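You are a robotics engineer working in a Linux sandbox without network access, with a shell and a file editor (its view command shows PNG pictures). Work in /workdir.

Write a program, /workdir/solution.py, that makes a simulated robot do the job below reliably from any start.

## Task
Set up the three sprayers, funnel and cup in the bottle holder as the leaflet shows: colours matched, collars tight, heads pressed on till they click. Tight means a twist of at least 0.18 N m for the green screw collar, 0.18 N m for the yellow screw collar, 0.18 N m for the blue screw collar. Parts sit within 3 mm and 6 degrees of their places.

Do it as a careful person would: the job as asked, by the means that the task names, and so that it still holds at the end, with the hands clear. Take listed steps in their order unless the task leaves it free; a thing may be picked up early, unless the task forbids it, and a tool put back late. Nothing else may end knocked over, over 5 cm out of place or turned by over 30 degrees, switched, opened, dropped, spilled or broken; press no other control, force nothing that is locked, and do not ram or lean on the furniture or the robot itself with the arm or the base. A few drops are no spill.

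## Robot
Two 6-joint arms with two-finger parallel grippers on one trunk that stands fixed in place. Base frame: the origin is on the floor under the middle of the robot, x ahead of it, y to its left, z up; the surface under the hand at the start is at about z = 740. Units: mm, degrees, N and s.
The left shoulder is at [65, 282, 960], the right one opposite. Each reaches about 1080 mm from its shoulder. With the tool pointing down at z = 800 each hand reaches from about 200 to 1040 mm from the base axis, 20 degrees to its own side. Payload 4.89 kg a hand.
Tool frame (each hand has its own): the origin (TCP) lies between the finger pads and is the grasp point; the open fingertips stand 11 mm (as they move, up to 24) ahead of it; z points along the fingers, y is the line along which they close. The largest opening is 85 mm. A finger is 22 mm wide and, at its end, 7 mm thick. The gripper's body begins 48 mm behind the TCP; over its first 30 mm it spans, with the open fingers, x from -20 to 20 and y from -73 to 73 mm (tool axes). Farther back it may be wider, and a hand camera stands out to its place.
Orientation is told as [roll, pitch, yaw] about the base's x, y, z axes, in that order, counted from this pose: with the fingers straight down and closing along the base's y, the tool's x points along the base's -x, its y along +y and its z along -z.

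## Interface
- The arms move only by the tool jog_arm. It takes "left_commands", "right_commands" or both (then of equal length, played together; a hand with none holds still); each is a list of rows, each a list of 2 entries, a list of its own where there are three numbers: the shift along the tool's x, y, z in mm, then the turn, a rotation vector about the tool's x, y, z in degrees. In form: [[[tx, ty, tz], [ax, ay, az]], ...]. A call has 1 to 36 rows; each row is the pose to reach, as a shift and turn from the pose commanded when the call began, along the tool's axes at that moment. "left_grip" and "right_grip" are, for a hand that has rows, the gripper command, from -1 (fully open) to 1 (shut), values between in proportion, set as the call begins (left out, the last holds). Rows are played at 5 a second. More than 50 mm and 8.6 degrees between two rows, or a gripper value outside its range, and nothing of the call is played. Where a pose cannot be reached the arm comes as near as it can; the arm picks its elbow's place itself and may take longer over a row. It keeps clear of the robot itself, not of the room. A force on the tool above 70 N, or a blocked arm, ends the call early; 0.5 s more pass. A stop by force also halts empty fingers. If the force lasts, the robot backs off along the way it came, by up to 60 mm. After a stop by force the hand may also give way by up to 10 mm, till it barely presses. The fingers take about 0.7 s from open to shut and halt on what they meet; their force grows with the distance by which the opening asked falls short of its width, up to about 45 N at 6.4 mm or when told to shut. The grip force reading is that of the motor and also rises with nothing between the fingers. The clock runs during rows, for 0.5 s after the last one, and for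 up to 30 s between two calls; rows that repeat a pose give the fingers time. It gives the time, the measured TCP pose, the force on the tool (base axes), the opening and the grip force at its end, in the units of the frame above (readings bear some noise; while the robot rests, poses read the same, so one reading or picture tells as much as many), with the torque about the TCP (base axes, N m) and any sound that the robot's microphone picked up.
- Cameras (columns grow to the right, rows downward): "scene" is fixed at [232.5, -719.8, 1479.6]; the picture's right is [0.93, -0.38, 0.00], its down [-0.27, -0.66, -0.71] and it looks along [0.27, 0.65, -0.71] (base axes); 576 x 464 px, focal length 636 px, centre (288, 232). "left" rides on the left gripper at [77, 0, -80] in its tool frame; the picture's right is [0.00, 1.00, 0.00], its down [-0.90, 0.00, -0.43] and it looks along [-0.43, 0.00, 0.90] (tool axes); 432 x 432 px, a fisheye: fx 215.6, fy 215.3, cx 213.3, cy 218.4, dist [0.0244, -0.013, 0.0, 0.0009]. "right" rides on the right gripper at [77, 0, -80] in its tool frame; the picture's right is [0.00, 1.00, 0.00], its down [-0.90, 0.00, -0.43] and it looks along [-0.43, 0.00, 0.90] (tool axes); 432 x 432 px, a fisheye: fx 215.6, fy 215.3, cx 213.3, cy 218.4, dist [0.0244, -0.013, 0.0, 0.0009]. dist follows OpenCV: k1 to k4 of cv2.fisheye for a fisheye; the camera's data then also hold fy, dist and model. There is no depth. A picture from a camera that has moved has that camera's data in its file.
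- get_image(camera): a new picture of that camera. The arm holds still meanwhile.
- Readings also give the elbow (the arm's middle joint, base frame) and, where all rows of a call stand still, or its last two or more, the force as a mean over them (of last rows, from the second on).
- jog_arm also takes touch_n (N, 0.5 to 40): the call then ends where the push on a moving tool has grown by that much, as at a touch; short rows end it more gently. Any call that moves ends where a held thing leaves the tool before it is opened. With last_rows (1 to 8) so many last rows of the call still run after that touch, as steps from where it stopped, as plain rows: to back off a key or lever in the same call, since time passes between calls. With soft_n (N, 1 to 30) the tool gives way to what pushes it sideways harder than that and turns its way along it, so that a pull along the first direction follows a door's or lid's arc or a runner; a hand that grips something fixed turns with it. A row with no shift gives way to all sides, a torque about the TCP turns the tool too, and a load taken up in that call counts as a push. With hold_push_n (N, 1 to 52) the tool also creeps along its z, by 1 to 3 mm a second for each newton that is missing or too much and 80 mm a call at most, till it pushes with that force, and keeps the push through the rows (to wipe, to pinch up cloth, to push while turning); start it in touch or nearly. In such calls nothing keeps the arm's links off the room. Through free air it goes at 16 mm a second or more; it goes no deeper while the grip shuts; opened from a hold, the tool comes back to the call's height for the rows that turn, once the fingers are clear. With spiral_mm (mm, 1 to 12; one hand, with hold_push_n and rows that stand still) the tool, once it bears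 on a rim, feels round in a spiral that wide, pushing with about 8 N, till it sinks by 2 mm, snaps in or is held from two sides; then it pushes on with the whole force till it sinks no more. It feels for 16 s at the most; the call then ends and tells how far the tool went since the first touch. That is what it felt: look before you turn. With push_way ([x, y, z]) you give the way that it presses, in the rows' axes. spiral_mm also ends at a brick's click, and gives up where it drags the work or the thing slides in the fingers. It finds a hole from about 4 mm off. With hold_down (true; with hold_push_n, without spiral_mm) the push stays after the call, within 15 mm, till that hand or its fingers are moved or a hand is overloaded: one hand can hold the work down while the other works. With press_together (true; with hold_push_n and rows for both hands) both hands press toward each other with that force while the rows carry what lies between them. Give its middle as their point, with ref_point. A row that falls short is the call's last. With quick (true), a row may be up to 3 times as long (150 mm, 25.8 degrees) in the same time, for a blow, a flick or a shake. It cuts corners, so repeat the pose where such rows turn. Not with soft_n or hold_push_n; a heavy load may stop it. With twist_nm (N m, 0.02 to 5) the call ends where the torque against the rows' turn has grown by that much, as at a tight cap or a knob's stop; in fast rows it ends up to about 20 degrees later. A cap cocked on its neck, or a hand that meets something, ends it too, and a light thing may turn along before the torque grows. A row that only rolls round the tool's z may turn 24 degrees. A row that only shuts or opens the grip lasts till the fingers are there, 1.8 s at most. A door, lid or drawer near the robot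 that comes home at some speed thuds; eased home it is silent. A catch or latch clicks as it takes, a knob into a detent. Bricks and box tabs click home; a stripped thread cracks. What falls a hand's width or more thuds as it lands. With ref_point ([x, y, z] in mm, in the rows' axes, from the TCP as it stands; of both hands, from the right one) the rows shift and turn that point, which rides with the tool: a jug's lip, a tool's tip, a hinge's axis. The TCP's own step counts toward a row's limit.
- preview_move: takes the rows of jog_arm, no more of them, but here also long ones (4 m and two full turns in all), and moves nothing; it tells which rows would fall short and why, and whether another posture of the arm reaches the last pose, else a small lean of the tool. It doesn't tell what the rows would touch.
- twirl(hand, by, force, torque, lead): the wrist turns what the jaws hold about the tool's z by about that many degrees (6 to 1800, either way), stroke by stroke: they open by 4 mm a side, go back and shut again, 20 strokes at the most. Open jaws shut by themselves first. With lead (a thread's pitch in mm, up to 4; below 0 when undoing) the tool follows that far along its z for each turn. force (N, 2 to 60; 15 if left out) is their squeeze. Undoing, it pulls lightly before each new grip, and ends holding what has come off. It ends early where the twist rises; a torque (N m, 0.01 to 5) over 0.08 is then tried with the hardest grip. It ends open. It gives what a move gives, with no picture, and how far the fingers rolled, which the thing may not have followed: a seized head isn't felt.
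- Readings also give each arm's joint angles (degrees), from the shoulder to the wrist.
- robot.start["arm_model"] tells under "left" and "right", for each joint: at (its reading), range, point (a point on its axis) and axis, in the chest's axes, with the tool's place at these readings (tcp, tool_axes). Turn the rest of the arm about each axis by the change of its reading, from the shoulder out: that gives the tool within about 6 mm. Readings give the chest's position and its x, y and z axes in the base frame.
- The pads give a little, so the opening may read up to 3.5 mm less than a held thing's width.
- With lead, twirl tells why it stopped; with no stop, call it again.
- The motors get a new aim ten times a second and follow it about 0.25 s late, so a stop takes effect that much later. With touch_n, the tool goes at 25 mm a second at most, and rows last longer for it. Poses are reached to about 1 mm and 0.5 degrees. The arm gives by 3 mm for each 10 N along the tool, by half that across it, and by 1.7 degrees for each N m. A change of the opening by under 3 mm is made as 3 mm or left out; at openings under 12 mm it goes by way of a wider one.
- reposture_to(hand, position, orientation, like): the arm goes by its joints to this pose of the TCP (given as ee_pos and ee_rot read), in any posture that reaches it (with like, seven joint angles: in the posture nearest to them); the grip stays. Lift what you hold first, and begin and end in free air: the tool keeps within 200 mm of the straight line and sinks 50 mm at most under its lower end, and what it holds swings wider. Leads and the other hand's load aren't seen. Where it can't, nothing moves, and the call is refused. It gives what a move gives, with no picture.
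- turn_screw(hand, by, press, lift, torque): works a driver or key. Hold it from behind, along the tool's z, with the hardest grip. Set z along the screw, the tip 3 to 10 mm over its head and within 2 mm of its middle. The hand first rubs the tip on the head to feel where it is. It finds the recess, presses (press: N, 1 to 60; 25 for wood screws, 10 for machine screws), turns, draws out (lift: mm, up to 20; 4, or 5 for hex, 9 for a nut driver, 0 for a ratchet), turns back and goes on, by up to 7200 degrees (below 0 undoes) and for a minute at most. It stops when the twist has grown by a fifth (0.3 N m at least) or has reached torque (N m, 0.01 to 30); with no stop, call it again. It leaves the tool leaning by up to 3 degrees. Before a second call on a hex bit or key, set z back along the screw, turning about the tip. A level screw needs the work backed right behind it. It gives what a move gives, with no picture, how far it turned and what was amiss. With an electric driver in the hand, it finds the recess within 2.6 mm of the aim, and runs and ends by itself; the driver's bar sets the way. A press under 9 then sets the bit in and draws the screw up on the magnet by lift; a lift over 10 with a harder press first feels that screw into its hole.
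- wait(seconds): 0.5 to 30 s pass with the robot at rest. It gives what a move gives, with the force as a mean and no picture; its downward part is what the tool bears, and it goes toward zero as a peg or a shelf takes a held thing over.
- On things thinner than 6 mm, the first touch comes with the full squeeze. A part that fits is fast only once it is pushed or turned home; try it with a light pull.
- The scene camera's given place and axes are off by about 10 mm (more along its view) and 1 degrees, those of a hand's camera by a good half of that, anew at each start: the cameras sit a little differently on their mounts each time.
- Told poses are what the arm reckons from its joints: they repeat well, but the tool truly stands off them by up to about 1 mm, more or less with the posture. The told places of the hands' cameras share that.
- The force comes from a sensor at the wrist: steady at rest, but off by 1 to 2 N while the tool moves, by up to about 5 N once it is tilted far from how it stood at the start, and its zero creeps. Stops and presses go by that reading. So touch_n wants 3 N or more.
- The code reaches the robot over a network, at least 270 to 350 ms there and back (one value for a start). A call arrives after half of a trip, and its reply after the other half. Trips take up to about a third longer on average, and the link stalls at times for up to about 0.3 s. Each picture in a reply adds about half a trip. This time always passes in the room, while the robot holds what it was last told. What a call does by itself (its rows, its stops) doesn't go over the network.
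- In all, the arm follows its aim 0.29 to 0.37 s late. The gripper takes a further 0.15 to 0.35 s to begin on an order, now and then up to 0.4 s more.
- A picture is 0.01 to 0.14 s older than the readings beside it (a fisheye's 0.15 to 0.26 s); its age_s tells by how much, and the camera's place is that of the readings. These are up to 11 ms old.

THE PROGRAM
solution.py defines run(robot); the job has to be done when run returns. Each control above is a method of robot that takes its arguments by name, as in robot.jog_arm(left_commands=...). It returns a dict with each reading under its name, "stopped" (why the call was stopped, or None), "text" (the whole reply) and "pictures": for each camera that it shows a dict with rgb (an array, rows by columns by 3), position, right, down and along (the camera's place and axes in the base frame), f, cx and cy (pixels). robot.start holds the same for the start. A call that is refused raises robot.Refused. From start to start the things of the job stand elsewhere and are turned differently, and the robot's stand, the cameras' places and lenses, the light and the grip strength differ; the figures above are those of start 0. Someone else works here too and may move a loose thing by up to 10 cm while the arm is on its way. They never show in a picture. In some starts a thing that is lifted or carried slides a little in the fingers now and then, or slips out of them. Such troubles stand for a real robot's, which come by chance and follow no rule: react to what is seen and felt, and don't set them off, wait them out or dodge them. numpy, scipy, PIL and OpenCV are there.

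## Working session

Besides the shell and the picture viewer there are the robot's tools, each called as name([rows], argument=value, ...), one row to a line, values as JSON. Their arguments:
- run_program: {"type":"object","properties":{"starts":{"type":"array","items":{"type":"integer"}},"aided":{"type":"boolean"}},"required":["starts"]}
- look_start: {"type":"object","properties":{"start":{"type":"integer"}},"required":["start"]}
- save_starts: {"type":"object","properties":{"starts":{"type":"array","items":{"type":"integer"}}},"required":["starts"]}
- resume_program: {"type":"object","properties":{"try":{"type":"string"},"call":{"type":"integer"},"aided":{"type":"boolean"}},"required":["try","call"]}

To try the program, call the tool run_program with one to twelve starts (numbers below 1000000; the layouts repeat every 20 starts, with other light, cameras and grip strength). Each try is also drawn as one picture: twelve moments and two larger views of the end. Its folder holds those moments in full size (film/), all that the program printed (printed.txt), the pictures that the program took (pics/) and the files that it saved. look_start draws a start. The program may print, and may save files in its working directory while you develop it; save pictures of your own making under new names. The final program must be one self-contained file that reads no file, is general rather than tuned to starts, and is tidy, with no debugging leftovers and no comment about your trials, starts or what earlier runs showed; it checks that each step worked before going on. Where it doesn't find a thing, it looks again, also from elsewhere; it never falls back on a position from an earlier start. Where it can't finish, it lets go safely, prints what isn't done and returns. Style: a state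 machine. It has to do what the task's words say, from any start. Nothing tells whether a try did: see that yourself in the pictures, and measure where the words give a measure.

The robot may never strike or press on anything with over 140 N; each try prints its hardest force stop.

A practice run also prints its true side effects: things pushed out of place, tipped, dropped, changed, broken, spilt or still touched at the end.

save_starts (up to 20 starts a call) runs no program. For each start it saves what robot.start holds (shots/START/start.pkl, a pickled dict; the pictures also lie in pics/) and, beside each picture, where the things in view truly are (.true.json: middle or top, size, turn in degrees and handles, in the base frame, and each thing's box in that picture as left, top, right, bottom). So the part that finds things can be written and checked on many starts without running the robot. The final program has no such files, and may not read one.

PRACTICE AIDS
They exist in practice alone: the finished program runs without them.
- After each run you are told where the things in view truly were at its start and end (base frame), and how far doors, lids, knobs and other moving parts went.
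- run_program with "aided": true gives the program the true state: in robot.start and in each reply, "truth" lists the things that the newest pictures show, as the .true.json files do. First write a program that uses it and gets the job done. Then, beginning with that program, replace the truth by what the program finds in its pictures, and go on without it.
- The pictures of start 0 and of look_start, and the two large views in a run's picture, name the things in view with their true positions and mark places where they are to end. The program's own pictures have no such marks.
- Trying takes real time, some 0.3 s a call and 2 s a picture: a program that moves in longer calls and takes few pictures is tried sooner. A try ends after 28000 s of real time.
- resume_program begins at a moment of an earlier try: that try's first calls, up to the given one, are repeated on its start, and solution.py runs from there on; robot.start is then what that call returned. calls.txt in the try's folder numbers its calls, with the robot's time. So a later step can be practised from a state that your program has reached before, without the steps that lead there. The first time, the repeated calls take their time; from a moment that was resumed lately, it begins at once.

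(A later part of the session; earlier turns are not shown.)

run_program(starts=[52,53,54,55,56,57,58,59,60,61,62,63])

```text
start 52: the program ran to its end; ended at 1292 s after 411 calls; force stops 0; side effects: none; picture: runs/027_start52/film.png
truly, at the start (base frame, mm): green bottle middle [729.0, 174.0, 800.0], turned -175.0 degrees; green neck ring middle [813.0, 2.0, 745.0], turned -96.0 degrees; dip tube middle [719.0, 261.0, 811.0], turned -82.0 degrees; yellow bottle middle [798.0, 118.0, 800.0], turned -96.0 degrees; yellow neck ring middle [375.0, 78.0, 745.0], turned 67.0 degrees; dip tube middle [776.0, 269.0, 811.0], turned -82.0 degrees; blue bottle middle [538.0, 291.0, 800.0], turned 77.0 degrees; blue neck ring middle [529.0, 97.0, 745.0], turned -39.0 degrees; dip tube middle [832.0, 277.0, 811.0], turned -82.0 degrees; dosing cup middle [573.0, -1.0, 768.0], turned 58.0 degrees; small red funnel middle [721.0, -46.0, 777.0], turned 81.0 degrees; green screw collar middle [828.0, -164.0, 757.0], turned -14.0 degrees; green spray head middle [824.0, -273.0, 796.0], turned -86.0 degrees; yellow screw collar middle [568.0, -265.0, 757.0], turned 47.0 degrees; yellow spray head middle [674.0, -283.0, 796.0], turned -86.0 degrees; blue screw collar middle [812.0, -88.0, 757.0], turned 60.0 degrees
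truly, at the end (base frame, mm): green bottle middle [730.0, 40.0, 806.0], turned -88.0 degrees; green neck ring middle [730.0, 40.0, 849.0], turned -116.0 degrees; dip tube middle [730.0, -50.0, 816.0], turned -117.0 degrees; yellow bottle middle [730.0, -50.0, 806.0], turned -88.0 degrees; yellow neck ring middle [729.0, -51.0, 849.0], turned 59.0 degrees; dip tube middle [730.0, 40.0, 816.0], turned -80.0 degrees; blue bottle middle [731.0, -139.0, 806.0], turned 90.0 degrees; blue neck ring middle [730.0, -140.0, 849.0], turned -54.0 degrees; dip tube middle [731.0, -139.0, 816.0], turned -121.0 degrees; dosing cup middle [663.0, -5.0, 774.0], turned 58.0 degrees; small red funnel middle [663.0, -95.0, 782.0], turned 82.0 degrees; green screw collar middle [730.0, 40.0, 874.0], turned -34.0 degrees; green spray head middle [730.0, 29.0, 897.0], turned -90.0 degrees; yellow screw collar middle [730.0, -50.0, 874.0], turned 46.0 degrees; yellow spray head middle [730.0, -61.0, 897.0], turned -90.0 degrees; blue screw collar middle [731.0, -139.0, 874.0], turned -83.0 degrees
The yellow neck ring is not in the fingers.
The green neck ring has slid in the fingers.
The green dip tube is not in the fingers.
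The green spray head has slid in the fingers.
The sprayer set is complete.

start 53: the program ran to its end; ended at 1551 s after 488 calls; force stops 0; side effects: none; picture: runs/027_start53/film.png
truly, at the start (base frame, mm): green bottle middle [860.0, 207.0, 800.0], turned 112.0 degrees; green neck ring middle [702.0, -277.0, 745.0], turned -176.0 degrees; dip tube middle [652.0, 198.0, 811.0], turned -94.0 degrees; yellow bottle middle [539.0, -7.0, 800.0], turned 95.0 degrees; yellow neck ring middle [472.0, 82.0, 745.0], turned -83.0 degrees; dip tube middle [709.0, 195.0, 811.0], turned -94.0 degrees; blue bottle middle [545.0, -99.0, 800.0], turned -84.0 degrees; blue neck ring middle [482.0, -217.0, 745.0], turned 86.0 degrees; dip tube middle [766.0, 191.0, 811.0], turned -94.0 degrees; dosing cup middle [738.0, -123.0, 768.0], turned 99.0 degrees; small red funnel middle [394.0, 45.0, 771.0], turned -20.0 degrees; green screw collar middle [464.0, -394.0, 757.0], turned 16.0 degrees; green spray head middle [727.0, -363.0, 796.0], turned -88.0 degrees; yellow screw collar middle [737.0, 42.0, 757.0], turned 99.0 degrees; yellow spray head middle [577.0, -368.0, 796.0], turned -88.0 degrees; blue screw collar middle [367.0, -306.0, 757.0], turned 109.0 degrees
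truly, at the end (base frame, mm): green bottle middle [681.0, -10.0, 806.0], turned 90.0 degrees; green neck ring middle [681.0, -10.0, 849.0], turned 156.0 degrees; dip tube middle [680.0, -100.0, 816.0], turned -106.0 degrees; yellow bottle middle [680.0, -100.0, 806.0], turned 91.0 degrees; yellow neck ring middle [679.0, -100.0, 849.0], turned -113.0 degrees; blue bottle middle [680.0, -190.0, 806.0], turned -89.0 degrees; blue neck ring middle [679.0, -190.0, 849.0], turned 89.0 degrees; dip tube middle [680.0, -189.0, 816.0], turned -125.0 degrees; dosing cup middle [614.0, -55.0, 774.0], turned 115.0 degrees; small red funnel middle [613.0, -145.0, 782.0], turned -50.0 degrees; green screw collar middle [681.0, -10.0, 874.0], turned 17.0 degrees; green spray head middle [681.0, -21.0, 897.0], turned -90.0 degrees; yellow screw collar middle [680.0, -100.0, 874.0], turned 96.0 degrees; yellow spray head middle [680.0, -111.0, 897.0], turned -90.0 degrees; blue screw collar middle [680.0, -190.0, 874.0], turned 114.0 degrees; blue spray head middle [680.0, -201.0, 897.0], turned -90.0 degrees
The blue dip tube is not in the fingers.
The green screw collar is not in the fingers.
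The green screw collar is not in the fingers.
The green screw collar is not in the fingers.
The sprayer set is complete.

start 54: the program ran to its end; ended at 1035 s after 348 calls; force stops 0; side effects: none; picture: runs/027_start54/film.png
truly, at the start (base frame, mm): green bottle middle [765.0, 15.0, 800.0], turned 15.0 degrees; green neck ring middle [356.0, -167.0, 745.0], turned 125.0 degrees; dip tube middle [766.0, 164.0, 811.0], turned -82.0 degrees; yellow bottle middle [893.0, 272.0, 800.0], turned -67.0 degrees; yellow neck ring middle [340.0, -5.0, 745.0], turned 73.0 degrees; dip tube middle [823.0, 172.0, 811.0], turned -82.0 degrees; blue bottle middle [443.0, -10.0, 800.0], turned 154.0 degrees; blue neck ring middle [531.0, -265.0, 745.0], turned -50.0 degrees; dip tube middle [879.0, 180.0, 811.0], turned -82.0 degrees; dosing cup middle [490.0, -341.0, 768.0], turned -173.0 degrees; small red funnel middle [437.0, -113.0, 771.0], turned 15.0 degrees; green screw collar middle [739.0, -187.0, 757.0], turned -47.0 degrees; green spray head middle [763.0, -322.0, 796.0], turned -90.0 degrees; yellow screw collar middle [526.0, -180.0, 757.0], turned -168.0 degrees; yellow spray head middle [613.0, -323.0, 796.0], turned -90.0 degrees; blue screw collar middle [354.0, -299.0, 757.0], turned -67.0 degrees
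truly, at the end (base frame, mm): green bottle middle [680.0, -10.0, 806.0], turned 2.0 degrees; green neck ring middle [680.0, -9.0, 849.0], turned 141.0 degrees; dip tube middle [680.0, -101.0, 816.0], turned -104.0 degrees; yellow bottle middle [680.0, -100.0, 806.0], turned 2.0 degrees; yellow neck ring middle [680.0, -100.0, 849.0], turned 44.0 degrees; dip tube middle [680.0, -190.0, 816.0], turned -119.0 degrees; blue bottle middle [680.0, -191.0, 806.0], turned 91.0 degrees; blue neck ring middle [679.0, -190.0, 849.0], turned -33.0 degrees; dip tube middle [680.0, -9.0, 816.0], turned -103.0 degrees; dosing cup middle [613.0, -54.0, 774.0], turned -158.0 degrees; small red funnel middle [613.0, -145.0, 782.0], turned 0.0 degrees; green screw collar middle [680.0, -10.0, 874.0], turned -34.0 degrees; green spray head middle [680.0, -21.0, 897.0], turned -90.0 degrees; yellow screw collar middle [680.0, -100.0, 874.0], turned 179.0 degrees; yellow spray head middle [680.0, -111.0, 897.0], turned -90.0 degrees; blue screw collar middle [680.0, -191.0, 874.0], turned -62.0 degrees
The green screw collar has slid in the fingers.
The sprayer set is complete.

start 55: the program ran to its end; ended at 983 s after 332 calls; force stops 0; side effects: none; picture: runs/027_start55/film.png
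truly, at the start (base frame, mm): green bottle middle [537.0, 73.0, 800.0], turned -114.0 degrees; green neck ring middle [552.0, -146.0, 745.0], turned -136.0 degrees; dip tube middle [643.0, 206.0, 811.0], turned -96.0 degrees; yellow bottle middle [511.0, 294.0, 800.0], turned 25.0 degrees; yellow neck ring middle [465.0, 34.0, 745.0], turned -179.0 degrees; dip tube middle [700.0, 200.0, 811.0], turned -96.0 degrees; blue bottle middle [906.0, 211.0, 800.0], turned -70.0 degrees; blue neck ring middle [767.0, 34.0, 745.0], turned 106.0 degrees; dip tube middle [757.0, 194.0, 811.0], turned -96.0 degrees; dosing cup middle [517.0, -20.0, 768.0], turned 9.0 degrees; small red funnel middle [378.0, 43.0, 771.0], turned 151.0 degrees; green screw collar middle [479.0, -407.0, 757.0], turned 48.0 degrees; green spray head middle [717.0, -269.0, 796.0], turned -88.0 degrees; yellow screw collar middle [329.0, -218.0, 757.0], turned 80.0 degrees; yellow spray head middle [567.0, -275.0, 796.0], turned -88.0 degrees; blue screw collar middle [418.0, -70.0, 757.0], turned 38.0 degrees
truly, at the end (base frame, mm): green bottle middle [679.0, 39.0, 806.0], turned -90.0 degrees; green neck ring middle [678.0, 39.0, 849.0], turned -119.0 degrees; dip tube middle [680.0, 40.0, 816.0], turned -102.0 degrees; yellow bottle middle [681.0, -50.0, 806.0], turned 0.0 degrees; yellow neck ring middle [680.0, -51.0, 849.0], turned 166.0 degrees; dip tube middle [681.0, -50.0, 816.0], turned -118.0 degrees; blue bottle middle [680.0, -140.0, 806.0], turned 1.0 degrees; blue neck ring middle [680.0, -140.0, 849.0], turned 166.0 degrees; dip tube middle [680.0, -140.0, 816.0], turned -118.0 degrees; dosing cup middle [614.0, -5.0, 774.0], turned 9.0 degrees; small red funnel middle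 [613.0, -95.0, 782.0], turned 120.0 degrees; green screw collar middle [679.0, 39.0, 874.0], turned 72.0 degrees; green spray head middle [679.0, 29.0, 897.0], turned -90.0 degrees; yellow screw collar middle [681.0, -50.0, 874.0], turned 64.0 degrees; yellow spray head middle [681.0, -61.0, 897.0], turned -90.0 degrees; blue screw collar middle [680.0, -140.0, 874.0], turned 4.0 degrees
The blue bottle has slid in the fingers.
The sprayer set is complete.

start 56: the program ran to its end; ended at 1174 s after 367 calls; force stops 0; side effects: none; picture: runs/027_start56/film.png
truly, at the start (base frame, mm): green bottle middle [797.0, -48.0, 800.0], turned -110.0 degrees; green neck ring middle [596.0, 17.0, 745.0], turned 85.0 degrees; dip tube middle [738.0, 375.0, 811.0], turned -111.0 degrees; yellow bottle middle [796.0, 127.0, 800.0], turned 98.0 degrees; yellow neck ring middle [620.0, 371.0, 745.0], turned 150.0 degrees; dip tube middle [791.0, 354.0, 811.0], turned -111.0 degrees; blue bottle middle [601.0, 89.0, 800.0], turned -27.0 degrees; blue neck ring middle [543.0, 225.0, 745.0], turned -82.0 degrees; dip tube middle [844.0, 334.0, 811.0], turned -111.0 degrees; dosing cup middle [534.0, -201.0, 768.0], turned 61.0 degrees; small red funnel middle [411.0, 49.0, 771.0], turned -6.0 degrees; green screw collar middle [660.0, 237.0, 757.0], turned 68.0 degrees; green spray head middle [753.0, -168.0, 796.0], turned -85.0 degrees; yellow screw collar middle [468.0, 160.0, 757.0], turned -108.0 degrees; yellow spray head middle [604.0, -182.0, 796.0], turned -85.0 degrees; blue screw collar middle [561.0, -68.0, 757.0], turned -123.0 degrees
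truly, at the end (base frame, mm): green bottle middle [730.0, 140.0, 806.0], turned -89.0 degrees; green neck ring middle [730.0, 139.0, 849.0], turned 86.0 degrees; yellow bottle middle [731.0, 50.0, 806.0], turned 91.0 degrees; yellow neck ring middle [731.0, 51.0, 849.0], turned 121.0 degrees; blue bottle middle [730.0, -40.0, 806.0], turned -90.0 degrees; blue neck ring middle [730.0, -39.0, 849.0], turned -51.0 degrees; dip tube middle [730.0, -39.0, 816.0], turned -149.0 degrees; dosing cup middle [663.0, 96.0, 774.0], turned 76.0 degrees; small red funnel middle [663.0, 5.0, 782.0], turned -86.0 degrees; green screw collar middle [730.0, 140.0, 874.0], turned 34.0 degrees; green spray head middle [730.0, 129.0, 897.0], turned -90.0 degrees; yellow screw collar middle [731.0, 50.0, 874.0], turned -121.0 degrees; yellow spray head middle [731.0, 39.0, 897.0], turned -90.0 degrees; blue screw collar middle [730.0, -40.0, 874.0], turned -142.0 degrees; blue spray head middle [730.0, -50.0, 897.0], turned -90.0 degrees; new filter middle [550.0, -510.0, 770.0], turned -90.0 degrees
The funnel is not in the fingers.
The green bottle has slid in the fingers.
The sprayer set is complete.

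start 57: the program ran to its end; ended at 1124 s after 378 calls; force stops 0; side effects: none; picture: runs/027_start57/film.png
truly, at the start (base frame, mm): green bottle middle [628.0, 136.0, 800.0], turned -11.0 degrees; green neck ring middle [536.0, 44.0, 745.0], turned 131.0 degrees; dip tube middle [807.0, 293.0, 811.0], turned -100.0 degrees; yellow bottle middle [719.0, 209.0, 800.0], turned -104.0 degrees; yellow neck ring middle [821.0, 201.0, 745.0], turned 178.0 degrees; dip tube middle [863.0, 283.0, 811.0], turned -100.0 degrees; blue bottle middle [508.0, 244.0, 800.0], turned -2.0 degrees; blue neck ring middle [707.0, 288.0, 745.0], turned 176.0 degrees; dip tube middle [919.0, 273.0, 811.0], turned -100.0 degrees; dosing cup middle [530.0, -271.0, 768.0], turned 88.0 degrees; small red funnel middle [541.0, 165.0, 771.0], turned 136.0 degrees; green screw collar middle [842.0, -74.0, 757.0], turned -78.0 degrees; green spray head middle [821.0, -231.0, 796.0], turned -94.0 degrees; yellow screw collar middle [645.0, -14.0, 757.0], turned 82.0 degrees; yellow spray head middle [672.0, -221.0, 796.0], turned -94.0 degrees; blue screw collar middle [558.0, -68.0, 757.0], turned 48.0 degrees
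truly, at the end (base frame, mm): green bottle middle [780.0, 90.0, 806.0], turned 0.0 degrees; green neck ring middle [779.0, 89.0, 849.0], turned 147.0 degrees; dip tube middle [780.0, 0.0, 816.0], turned -119.0 degrees; yellow bottle middle [779.0, 0.0, 806.0], turned -90.0 degrees; yellow neck ring middle [779.0, -1.0, 849.0], turned 161.0 degrees; blue bottle middle [780.0, -90.0, 806.0], turned -89.0 degrees; blue neck ring middle [780.0, -90.0, 849.0], turned 117.0 degrees; dosing cup middle [713.0, 45.0, 774.0], turned 118.0 degrees; small red funnel middle [713.0, -45.0, 783.0], turned 122.0 degrees; green screw collar middle [780.0, 90.0, 874.0], turned -52.0 degrees; green spray head middle [780.0, 79.0, 897.0], turned -91.0 degrees; yellow screw collar middle [779.0, 0.0, 874.0], turned 63.0 degrees; yellow spray head middle [779.0, -11.0, 897.0], turned -90.0 degrees; blue screw collar middle [780.0, -90.0, 874.0], turned 22.0 degrees; blue spray head middle [780.0, -101.0, 897.0], turned -90.0 degrees; vacuum motor unit middle [680.0, -450.0, 808.0], turned -90.0 degrees
The yellow neck ring is not in the fingers.
The sprayer set is complete.

start 58: the program ran to its end; ended at 1006 s after 340 calls; force stops 0; side effects: none; picture: runs/027_start58/film.png
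truly, at the start (base frame, mm): green bottle middle [762.0, 213.0, 800.0], turned 2.0 degrees; green neck ring middle [467.0, -292.0, 745.0], turned 148.0 degrees; dip tube middle [635.0, 289.0, 811.0], turned -86.0 degrees; yellow bottle middle [927.0, 328.0, 800.0], turned 146.0 degrees; yellow neck ring middle [375.0, 22.0, 745.0], turned -8.0 degrees; dip tube middle [692.0, 293.0, 811.0], turned -86.0 degrees; blue bottle middle [517.0, -5.0, 800.0], turned -70.0 degrees; blue neck ring middle [563.0, -166.0, 745.0], turned 27.0 degrees; dip tube middle [749.0, 298.0, 811.0], turned -86.0 degrees; dosing cup middle [532.0, -100.0, 768.0], turned 64.0 degrees; small red funnel middle [459.0, 313.0, 771.0], turned -53.0 degrees; green screw collar middle [753.0, -24.0, 757.0], turned -115.0 degrees; green spray head middle [697.0, -268.0, 796.0], turned -93.0 degrees; yellow screw collar middle [403.0, 118.0, 757.0], turned 163.0 degrees; yellow spray head middle [548.0, -260.0, 796.0], turned -93.0 degrees; blue screw collar middle [461.0, -128.0, 757.0], turned 93.0 degrees
truly, at the end (base frame, mm): green bottle middle [680.0, 90.0, 806.0], turned 92.0 degrees; green neck ring middle [680.0, 90.0, 849.0], turned -178.0 degrees; yellow bottle middle [680.0, 1.0, 806.0], turned -180.0 degrees; yellow neck ring middle [679.0, 0.0, 849.0], turned -8.0 degrees; blue bottle middle [680.0, -90.0, 806.0], turned -88.0 degrees; blue neck ring middle [680.0, -90.0, 849.0], turned 14.0 degrees; dosing cup middle [613.0, 44.0, 774.0], turned 79.0 degrees; small red funnel middle [613.0, -45.0, 782.0], turned -84.0 degrees; green screw collar middle [680.0, 90.0, 874.0], turned -154.0 degrees; green spray head middle [680.0, 79.0, 897.0], turned -90.0 degrees; yellow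 screw collar middle [680.0, 1.0, 874.0], turned 143.0 degrees; yellow spray head middle [680.0, -10.0, 897.0], turned -90.0 degrees; blue screw collar middle [680.0, -90.0, 874.0], turned 73.0 degrees; blue spray head middle [680.0, -100.0, 897.0], turned -90.0 degrees; vacuum motor unit middle [580.0, -450.0, 808.0], turned -90.0 degrees; new filter middle [500.0, -560.0, 770.0], turned -90.0 degrees
The green spray head has slid in the fingers.
The sprayer set is complete.

start 59: the program ran to its end; ended at 999 s after 332 calls; force stops 0; side effects: none; picture: runs/027_start59/film.png
truly, at the start (base frame, mm): green bottle middle [508.0, -57.0, 800.0], turned 17.0 degrees; green neck ring middle [584.0, 197.0, 745.0], turned 64.0 degrees; dip tube middle [637.0, 330.0, 811.0], turned -85.0 degrees; yellow bottle middle [413.0, 224.0, 800.0], turned 106.0 degrees; yellow neck ring middle [395.0, -87.0, 745.0], turned -75.0 degrees; dip tube middle [693.0, 334.0, 811.0], turned -85.0 degrees; blue bottle middle [671.0, 189.0, 800.0], turned -16.0 degrees; blue neck ring middle [491.0, 335.0, 745.0], turned -166.0 degrees; dip tube middle [750.0, 339.0, 811.0], turned -85.0 degrees; dosing cup middle [448.0, -213.0, 768.0], turned -141.0 degrees; small red funnel middle [765.0, 230.0, 771.0], turned -38.0 degrees; green screw collar middle [561.0, -170.0, 757.0], turned -34.0 degrees; green spray head middle [738.0, -263.0, 796.0], turned -85.0 degrees; yellow screw collar middle [531.0, 123.0, 757.0], turned 4.0 degrees; yellow spray head middle [588.0, -276.0, 796.0], turned -85.0 degrees; blue screw collar middle [532.0, 34.0, 757.0], turned 2.0 degrees
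truly, at the end (base frame, mm): green bottle middle [681.0, 91.0, 806.0], turned 90.0 degrees; green neck ring middle [680.0, 91.0, 849.0], turned 62.0 degrees; yellow bottle middle [680.0, 0.0, 806.0], turned 91.0 degrees; yellow neck ring middle [680.0, 0.0, 849.0], turned -74.0 degrees; blue bottle middle [680.0, -90.0, 806.0], turned 2.0 degrees; blue neck ring middle [680.0, -91.0, 849.0], turned 165.0 degrees; dosing cup middle [614.0, 45.0, 774.0], turned -126.0 degrees; small red funnel middle [613.0, -45.0, 782.0], turned -68.0 degrees; green screw collar middle [681.0, 91.0, 874.0], turned -24.0 degrees; green spray head middle [681.0, 80.0, 897.0], turned -90.0 degrees; yellow screw collar middle [680.0, 0.0, 874.0], turned -31.0 degrees; yellow spray head middle [680.0, -10.0, 897.0], turned -90.0 degrees; blue screw collar middle [680.0, -90.0, 874.0], turned -26.0 degrees; blue spray head middle [680.0, -101.0, 897.0], turned -90.0 degrees; vacuum motor unit middle [580.0, -450.0, 808.0], turned -90.0 degrees; new filter middle [500.0, -560.0, 770.0], turned -90.0 degrees
The sprayer set is complete.

start 60: the program ran to its end; ended at 1015 s after 336 calls; force stops 0; side effects: none; picture: runs/027_start60/film.png
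truly, at the start (base frame, mm): green bottle middle [544.0, 104.0, 800.0], turned -115.0 degrees; green neck ring middle [748.0, 93.0, 745.0], turned 78.0 degrees; dip tube middle [654.0, 275.0, 811.0], turned -83.0 degrees; yellow bottle middle [853.0, 294.0, 800.0], turned 60.0 degrees; yellow neck ring middle [755.0, 182.0, 745.0], turned 42.0 degrees; dip tube middle [710.0, 282.0, 811.0], turned -83.0 degrees; blue bottle middle [417.0, 73.0, 800.0], turned 102.0 degrees; blue neck ring middle [581.0, 290.0, 745.0], turned 31.0 degrees; dip tube middle [767.0, 290.0, 811.0], turned -83.0 degrees; dosing cup middle [406.0, -359.0, 768.0], turned -149.0 degrees; small red funnel middle [486.0, -72.0, 771.0], turned -116.0 degrees; green screw collar middle [556.0, -37.0, 757.0], turned 171.0 degrees; green spray head middle [703.0, -259.0, 796.0], turned -89.0 degrees; yellow screw collar middle [598.0, -145.0, 757.0], turned 112.0 degrees; yellow spray head middle [553.0, -261.0, 796.0], turned -89.0 degrees; blue screw collar middle [505.0, 326.0, 757.0], turned -35.0 degrees
truly, at the end (base frame, mm): green bottle middle [680.0, 90.0, 806.0], turned -89.0 degrees; green neck ring middle [681.0, 90.0, 849.0], turned -145.0 degrees; yellow bottle middle [681.0, -1.0, 806.0], turned 90.0 degrees; yellow neck ring middle [680.0, -1.0, 849.0], turned 27.0 degrees; blue bottle middle [680.0, -91.0, 806.0], turned 91.0 degrees; blue neck ring middle [680.0, -90.0, 849.0], turned 152.0 degrees; dosing cup middle [613.0, 46.0, 774.0], turned -104.0 degrees; small red funnel middle [613.0, -45.0, 782.0], turned -114.0 degrees; green screw collar middle [680.0, 90.0, 874.0], turned 139.0 degrees; green spray head middle [680.0, 79.0, 897.0], turned -90.0 degrees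; yellow screw collar middle [681.0, -1.0, 874.0], turned 51.0 degrees; yellow spray head middle [681.0, -11.0, 897.0], turned -90.0 degrees; blue screw collar middle [680.0, -91.0, 874.0], turned -79.0 degrees; blue spray head middle [680.0, -101.0, 897.0], turned -90.0 degrees; vacuum motor unit middle [580.0, -450.0, 808.0], turned -90.0 degrees; new filter middle [500.0, -560.0, 770.0], turned -90.0 degrees
The sprayer set is complete.

start 61: the program ran to its end; ended at 1034 s after 337 calls; force stops 0; side effects: none; picture: runs/027_start61/film.png
truly, at the start (base frame, mm): green bottle middle [747.0, 46.0, 800.0], turned -37.0 degrees; green neck ring middle [442.0, 212.0, 745.0], turned -6.0 degrees; dip tube middle [697.0, 271.0, 811.0], turned -94.0 degrees; yellow bottle middle [925.0, 290.0, 800.0], turned 71.0 degrees; yellow neck ring middle [473.0, -94.0, 745.0], turned 3.0 degrees; dip tube middle [754.0, 267.0, 811.0], turned -94.0 degrees; blue bottle middle [711.0, 156.0, 800.0], turned -18.0 degrees; blue neck ring middle [409.0, 298.0, 745.0], turned 152.0 degrees; dip tube middle [811.0, 263.0, 811.0], turned -94.0 degrees; dosing cup middle [543.0, -86.0, 768.0], turned 17.0 degrees; small red funnel middle [612.0, 49.0, 777.0], turned -116.0 degrees; green screw collar middle [480.0, 7.0, 757.0], turned 122.0 degrees; green spray head middle [725.0, -263.0, 796.0], turned -99.0 degrees; yellow screw collar middle [410.0, -138.0, 757.0], turned -175.0 degrees; yellow spray head middle [577.0, -240.0, 796.0], turned -99.0 degrees; blue screw collar middle [361.0, 100.0, 757.0], turned 127.0 degrees
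truly, at the end (base frame, mm): green bottle middle [679.0, 89.0, 806.0], turned -90.0 degrees; green neck ring middle [680.0, 90.0, 849.0], turned -6.0 degrees; dip tube middle [681.0, -90.0, 816.0], turned -117.0 degrees; yellow bottle middle [680.0, 0.0, 806.0], turned 92.0 degrees; yellow neck ring middle [680.0, 1.0, 849.0], turned 6.0 degrees; blue bottle middle [680.0, -90.0, 806.0], turned -88.0 degrees; blue neck ring middle [680.0, -90.0, 849.0], turned 124.0 degrees; dosing cup middle [613.0, 44.0, 774.0], turned 32.0 degrees; small red funnel middle [613.0, -45.0, 782.0], turned -133.0 degrees; green screw collar middle [679.0, 89.0, 874.0], turned 123.0 degrees; green spray head middle [679.0, 79.0, 897.0], turned -90.0 degrees; yellow screw collar middle [680.0, 0.0, 874.0], turned -180.0 degrees; yellow spray head middle [680.0, -11.0, 897.0], turned -90.0 degrees; blue screw collar middle [680.0, -90.0, 874.0], turned 87.0 degrees; blue spray head middle [680.0, -101.0, 897.0], turned -90.0 degrees; vacuum motor unit middle [580.0, -450.0, 808.0], turned -90.0 degrees
The sprayer set is complete.

start 62: the program ran to its end; ended at 977 s after 335 calls; force stops 0; side effects: none; picture: runs/027_start62/film.png
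truly, at the start (base frame, mm): green bottle middle [763.0, -22.0, 800.0], turned -146.0 degrees; green neck ring middle [481.0, 15.0, 745.0], turned -108.0 degrees; dip tube middle [704.0, 336.0, 811.0], turned -125.0 degrees; yellow bottle middle [745.0, 145.0, 800.0], turned 118.0 degrees; yellow neck ring middle [498.0, 183.0, 745.0], turned -4.0 degrees; dip tube middle [751.0, 304.0, 811.0], turned -125.0 degrees; blue bottle middle [455.0, 333.0, 800.0], turned -115.0 degrees; blue neck ring middle [349.0, 51.0, 745.0], turned 57.0 degrees; dip tube middle [797.0, 271.0, 811.0], turned -125.0 degrees; dosing cup middle [549.0, -110.0, 768.0], turned -151.0 degrees; small red funnel middle [585.0, 300.0, 771.0], turned -134.0 degrees; green screw collar middle [388.0, -125.0, 757.0], turned -168.0 degrees; green spray head middle [701.0, -200.0, 796.0], turned -80.0 degrees; yellow screw collar middle [565.0, -6.0, 757.0], turned 131.0 degrees; yellow spray head middle [553.0, -225.0, 796.0], turned -80.0 degrees; blue screw collar middle [448.0, -50.0, 757.0], turned -150.0 degrees
truly, at the end (base frame, mm): green bottle middle [681.0, 89.0, 806.0], turned -90.0 degrees; green neck ring middle [681.0, 89.0, 849.0], turned -91.0 degrees; yellow bottle middle [680.0, -1.0, 806.0], turned 89.0 degrees; yellow neck ring middle [679.0, -1.0, 849.0], turned 42.0 degrees; dip tube middle [680.0, 0.0, 816.0], turned -149.0 degrees; blue bottle middle [680.0, -90.0, 806.0], turned -88.0 degrees; blue neck ring middle [680.0, -91.0, 849.0], turned 31.0 degrees; dosing cup middle [613.0, 45.0, 774.0], turned -136.0 degrees; small red funnel middle [613.0, -45.0, 782.0], turned -165.0 degrees; green screw collar middle [681.0, 89.0, 874.0], turned -152.0 degrees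; green spray head middle [681.0, 79.0, 897.0], turned -90.0 degrees; yellow screw collar middle [680.0, -1.0, 874.0], turned 163.0 degrees; yellow spray head middle [680.0, -11.0, 897.0], turned -90.0 degrees; blue screw collar middle [680.0, -90.0, 874.0], turned -178.0 degrees; blue spray head middle [680.0, -101.0, 897.0], turned -90.0 degrees; vacuum motor unit middle [580.0, -450.0, 808.0], turned -90.0 degrees
The sprayer set is complete.

start 63: the program ran to its end; ended at 1086 s after 357 calls; force stops 0; side effects: none; picture: runs/027_start63/film.png
truly, at the start (base frame, mm): green bottle middle [766.0, 58.0, 800.0], turned -78.0 degrees; green neck ring middle [515.0, 97.0, 745.0], turned -97.0 degrees; dip tube middle [681.0, 304.0, 811.0], turned -86.0 degrees; yellow bottle middle [886.0, 324.0, 800.0], turned -9.0 degrees; yellow neck ring middle [392.0, 152.0, 745.0], turned 24.0 degrees; dip tube middle [738.0, 308.0, 811.0], turned -86.0 degrees; blue bottle middle [764.0, 208.0, 800.0], turned -32.0 degrees; blue neck ring middle [591.0, 166.0, 745.0], turned -94.0 degrees; dip tube middle [795.0, 312.0, 811.0], turned -86.0 degrees; dosing cup middle [391.0, -274.0, 768.0], turned -44.0 degrees; small red funnel middle [594.0, 290.0, 771.0], turned -50.0 degrees; green screw collar middle [477.0, -59.0, 757.0], turned -131.0 degrees; green spray head middle [681.0, -229.0, 796.0], turned -96.0 degrees; yellow screw collar middle [436.0, -120.0, 757.0], turned 80.0 degrees; yellow spray head middle [532.0, -213.0, 796.0], turned -96.0 degrees; blue screw collar middle [479.0, 166.0, 757.0], turned -87.0 degrees
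truly, at the end (base frame, mm): green bottle middle [680.0, 90.0, 806.0], turned -89.0 degrees; green neck ring middle [680.0, 90.0, 849.0], turned -94.0 degrees; dip tube middle [681.0, -90.0, 816.0], turned -121.0 degrees; yellow bottle middle [680.0, 1.0, 806.0], turned 1.0 degrees; yellow neck ring middle [681.0, 1.0, 849.0], turned 9.0 degrees; blue bottle middle [680.0, -90.0, 806.0], turned 0.0 degrees; blue neck ring middle [680.0, -89.0, 849.0], turned -140.0 degrees; dosing cup middle [613.0, 45.0, 774.0], turned -15.0 degrees; small red funnel middle [613.0, -45.0, 782.0], turned -80.0 degrees; green screw collar middle [680.0, 90.0, 874.0], turned -138.0 degrees; green spray head middle [680.0, 79.0, 897.0], turned -90.0 degrees; yellow screw collar middle [680.0, 1.0, 874.0], turned 79.0 degrees; yellow spray head middle [680.0, -10.0, 897.0], turned -90.0 degrees; blue screw collar middle [680.0, -90.0, 874.0], turned -139.0 degrees; blue spray head middle [680.0, -100.0, 897.0], turned -90.0 degrees; vacuum motor unit middle [580.0, -450.0, 808.0], turned -90.0 degrees
The green spray head is no longer where it was.
The sprayer set is complete.
```

```bash
cd /workdir; ls runs/027_start53 runs/027_start53/film; head -c 1500 runs/027_start53/calls.txt; echo; grep -n "twirl" runs/027_start53/calls.txt | cut -c1-400; cat /tmp/benchC.txt | grep -c OK; grep WRONG /tmp/benchC.txt
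```

```text
runs/027_start53:
calls.txt
film
film.png
pics
printed.txt
solution.py

runs/027_start53/film:
00_0s.png
01_40s.png
02_69s.png
03_145s.png
04_211s.png
05_272s.png
06_376s.png
07_470s.png
08_791s.png
09_1184s.png
10_1340s.png
11_1551s.png
1 3.0 s jog_arm
2 6.3 s jog_arm
3 6.6 s get_image
4 9.6 s jog_arm
5 9.9 s get_image
6 12.7 s jog_arm
7 13.0 s get_image
8 16.4 s jog_arm
9 16.8 s get_image
10 19.5 s jog_arm
11 19.8 s get_image
12 22.7 s jog_arm
13 23.0 s get_image
14 27.8 s jog_arm
15 30.1 s jog_arm
16 30.5 s get_image
17 33.4 s jog_arm
18 33.7 s get_image
19 36.4 s jog_arm
20 36.7 s get_image
21 40.0 s jog_arm
22 40.3 s get_image
23 43.0 s jog_arm
24 43.3 s get_image
25 46.2 s jog_arm
26 46.5 s get_image
27 55.0 s jog_arm
28 55.3 s get_image
29 59.6 s jog_arm
30 59.9 s get_image
31 64.3 s jog_arm
32 64.7 s get_image
33 69.0 s jog_arm
34 69.3 s get_image
35 71.8 s jog_arm
36 72.3 s get_image
37 77.4 s jog_arm
38 81.1 s jog_arm
39 84.7 s jog_arm
40 85.0 s get_image
41 89.4 s jog_arm
42 89.8 s get_image
43 94.1 s jog_arm
44 94.4 s get_image
45 98.7 s jog_arm
46 99.0 s get_image
47 135.3 s jog_arm
48 141.3 s jog_arm
49 144.8 s jog_arm
50 145.1 s get_image
51 148.8 s jog_arm
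52 151.2 s jog_arm
53 151.5 s get_image
54 153.2 s jog_arm
55 156.1 s jog_arm
56 157.8 s jog_arm
57 158.2 s get_image
58 162.5 s jog_arm
59 164.3 s jog_arm
60 166.0 s jog_arm
61 166.3 s get_image
62 170.2 s jog_arm
63 173.6 s jog_arm
64 173.9 s get_image
65 177.6 s jog_arm
66 180.2 s jog_arm
67 180.6 s get_image
68 182.3 s jog_arm
69 187.3 s jog_arm
70 192.1 s jog_arm
71 192.4 s get_image
72 196.7 s jog_arm
73 198.4 s jog_arm
74 200.2 s jog_arm
75 200.6 s get_image
76 204.0 s jog_arm
77 206.8 s jog_arm
78 207.1 s get_image
79 210.9 s jog_arm
239:239 711.6 s twirl
286:286 939.5 s twirl
424:424 1416.8 s twirl
25
024_start7_097 green dip tube [774. 154. 779.] 119 8 WRONG 0.38 ([781.0, 159.0, 784.0], 38)  111s
026_start10_076 blue dip tube [690. 175. 769.] 65 8 WRONG 0.46 ([556.0, 109.0, 753.0], 89) among 74s
026_start10_117 green dip tube [683. 262. 752.] 90 8 WRONG 0.56 ([680.0, 269.0, 756.0], 92) among 69s
```

View /workdir/runs/027_start53/film.png

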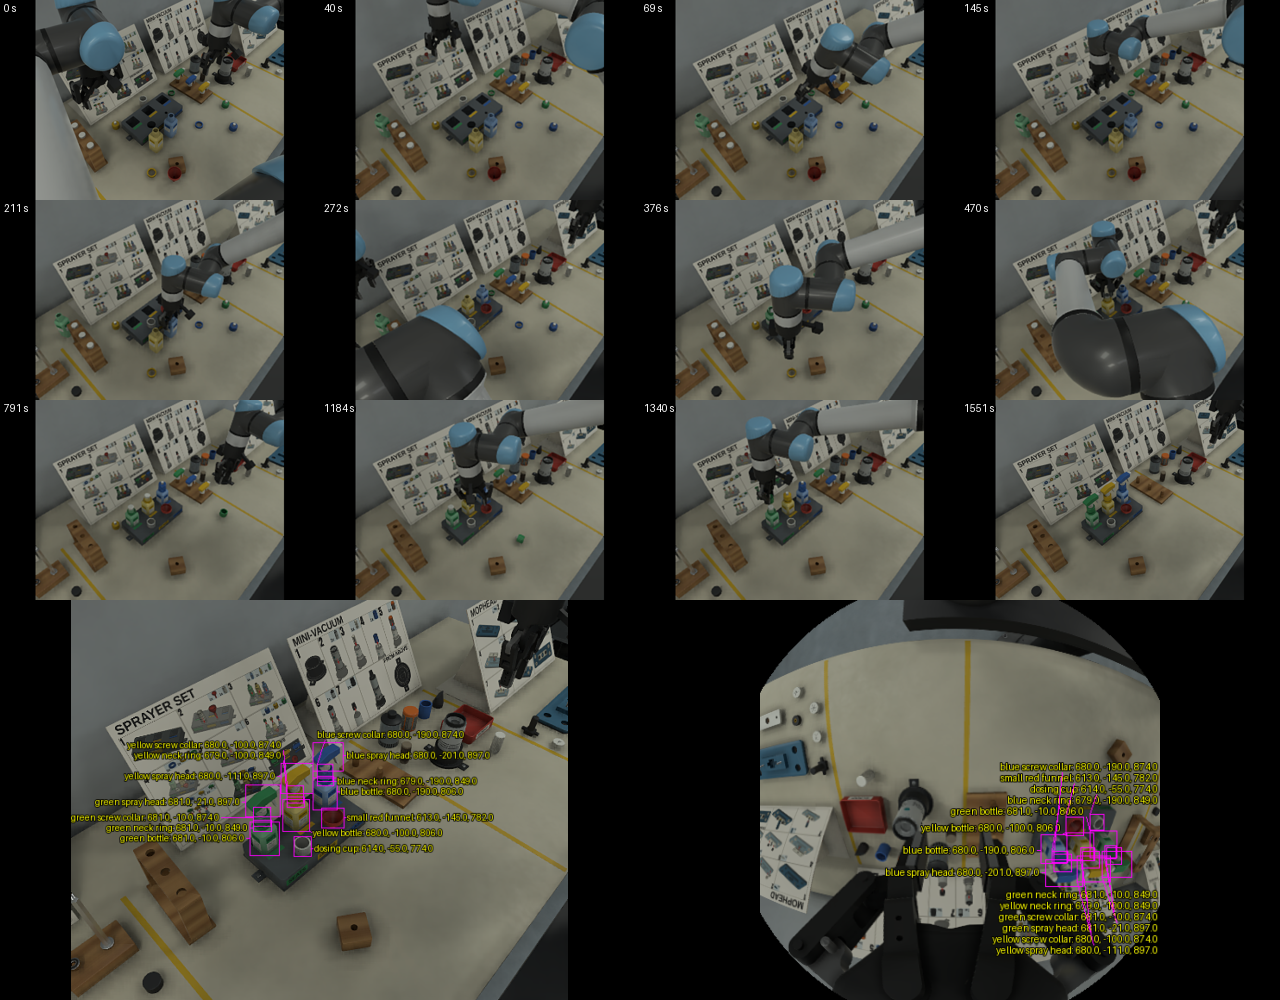

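```bash
cd /workdir; ls runs/027_start53/pics | grep png | sed -n '60,160p' | tr '\n' ' '; python - <<'E'
import cv2,glob,numpy as np
ims=[]
for s in range(52,64):
    f=sorted(glob.glob(f'runs/027_start{s}/film/*.png'))[-1]; im=cv2.imread(f)
    h,w=im.shape[:2]; im=im[int(.18*h):int(.8*h),int(.1*w):int(.72*w)]; im=cv2.resize(np.clip(im*1.3,0,255).astype(np.uint8),(440,354),interpolation=cv2.INTER_CUBIC); cv2.putText(im,str(s),(5,22),0,.7,(0,255,255),2); ims.append(im)
cv2.imwrite('v/a.png',np.vstack([np.hstack(ims[k:k+4]) for k in (0,4,8)]))
E
```

```text
210_left.png 213_left.png 216_left.png 220_left.png 226_left.png 228_left.png 231_left.png 235_left.png 242_left.png 244_left.png 246_left.png 248_left.png 254_right.png 256_right.png 258_right.png 260_right.png 264_right.png 267_right.png 271_right.png 275_right.png 282_right.png 285_right.png 288_right.png 294_right.png 296_right.png 299_right.png 301_right.png 305_right.png 307_right.png 309_right.png 311_right.png 315_right.png 318_right.png 322_right.png 326_right.png 333_right.png 337_right.png 340_right.png 352_right.png 356_right.png 358_right.png 360_right.png 362_right.png 364_right.png 369_right.png 372_right.png 377_right.png 381_right.png 383_right.png 385_right.png 387_right.png 389_right.png 394_right.png 397_right.png 402_right.png 406_right.png 409_right.png 412_right.png 420_right.png 422_right.png 424_right.png 426_right.png 429_right.png 431_right.png 433_right.png 435_right.png 439_right.png 442_right.png 450_right.png 452_right.png 454_right.png 456_right.png 459_right.png 462_right.png 467_right.png 471_right.png 478_right.png 481_right.png 484_right.png 488_right.png 490_right.png 495_right.png 499_right.png 502_right.png 506_right.png 508_right.png 514_right.png 517_right.png 520_right.png 524_right.png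 526_right.png 531_right.png 533_right.png 535_right.png 537_right.png 539_right.png 
```

View /workdir/v/a.png

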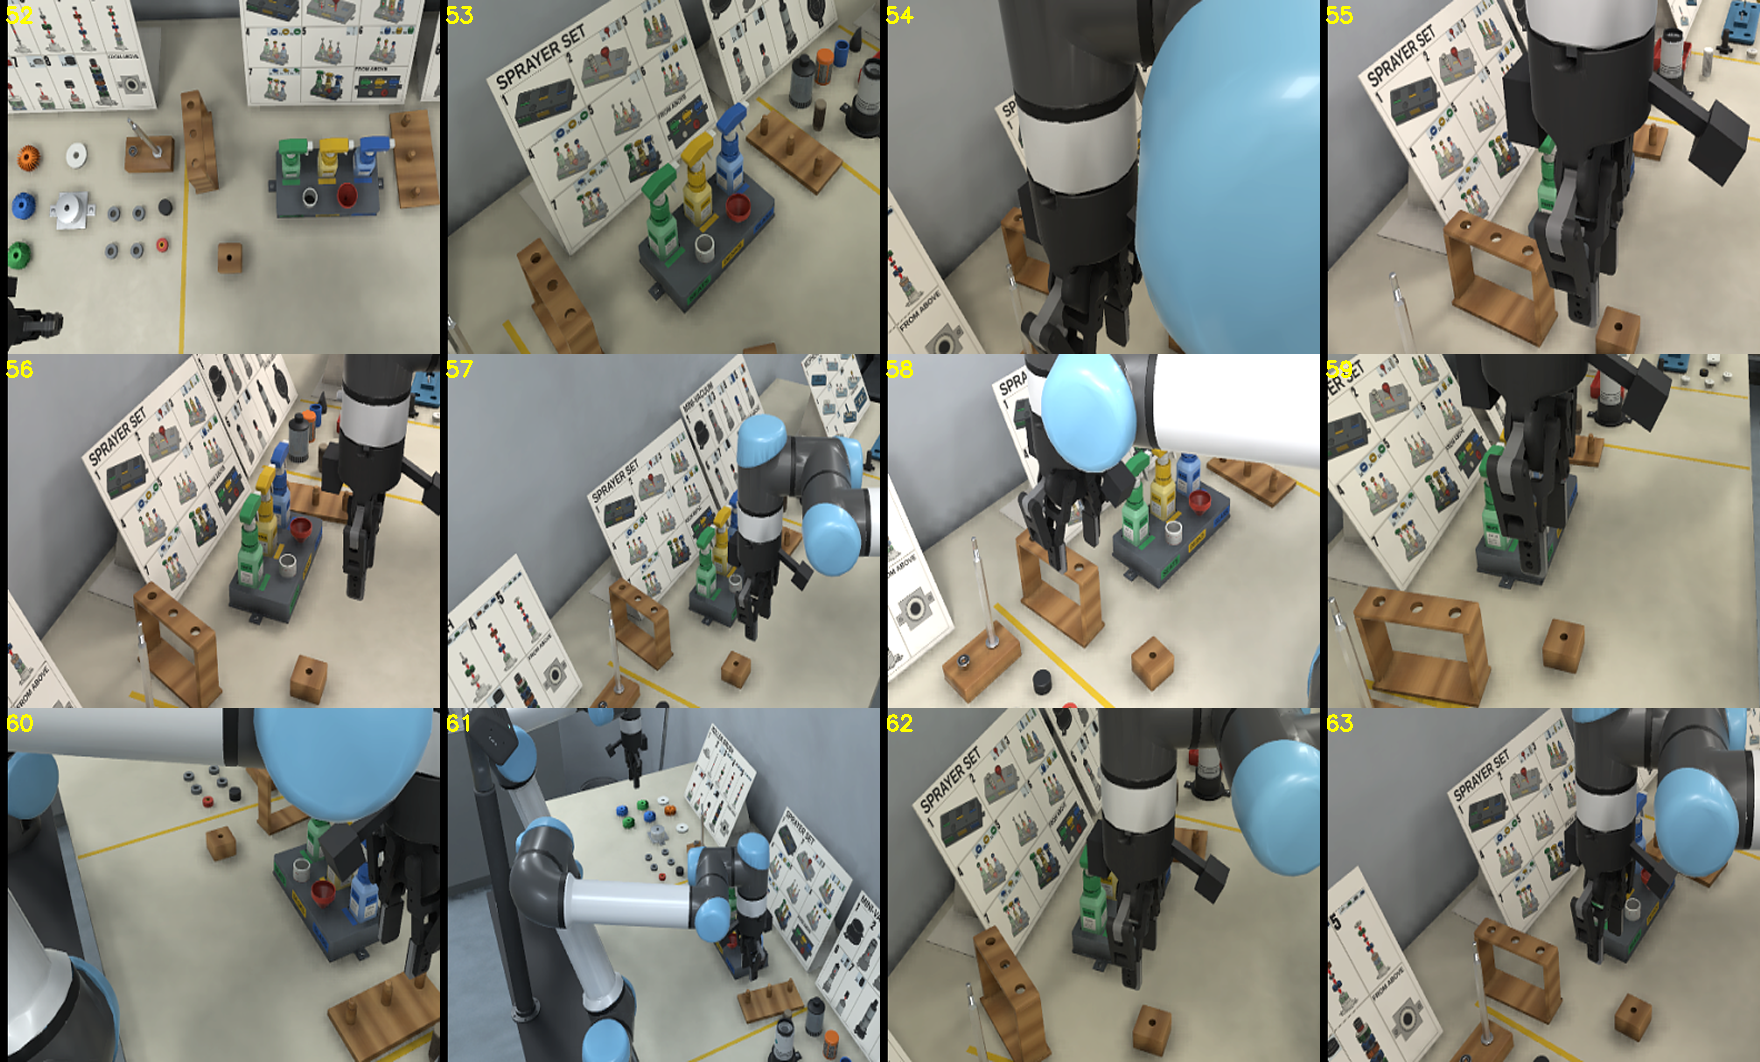

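```bash
cd /workdir; python - <<'E'
import cv2,glob,numpy as np
ims=[]
for s in range(52,64):
    f=sorted(glob.glob(f'runs/027_start{s}/pics/*.png'))[-3]; im=cv2.imread(f)
    im=np.clip(im*1.3,0,255).astype(np.uint8); cv2.putText(im,str(s),(5,22),0,.7,(0,255,255),2); ims.append(im)
cv2.imwrite('v/a.png',np.vstack([np.hstack(ims[k:k+4]) for k in (0,4,8)]))
ims=[]
for n in (282,285,288,294,296,299,301,311,315,318,322,326,333,337,340,352,356,358,369,372,377,381,383,394,397,402,406,409):
    im=cv2.imread(f'runs/027_start53/pics/{n}_right.png'); im=cv2.resize(np.clip(im*1.4,0,255).astype(np.uint8)[60:372,60:372],(250,250)); cv2.putText(im,str(n),(5,22),0,.7,(0,255,255),2); ims.append(im)
cv2.imwrite('v/b.png',np.vstack([np.hstack(ims[k:k+7]) for k in (0,7,14,21)]))
E
```

```text
(no output)
```

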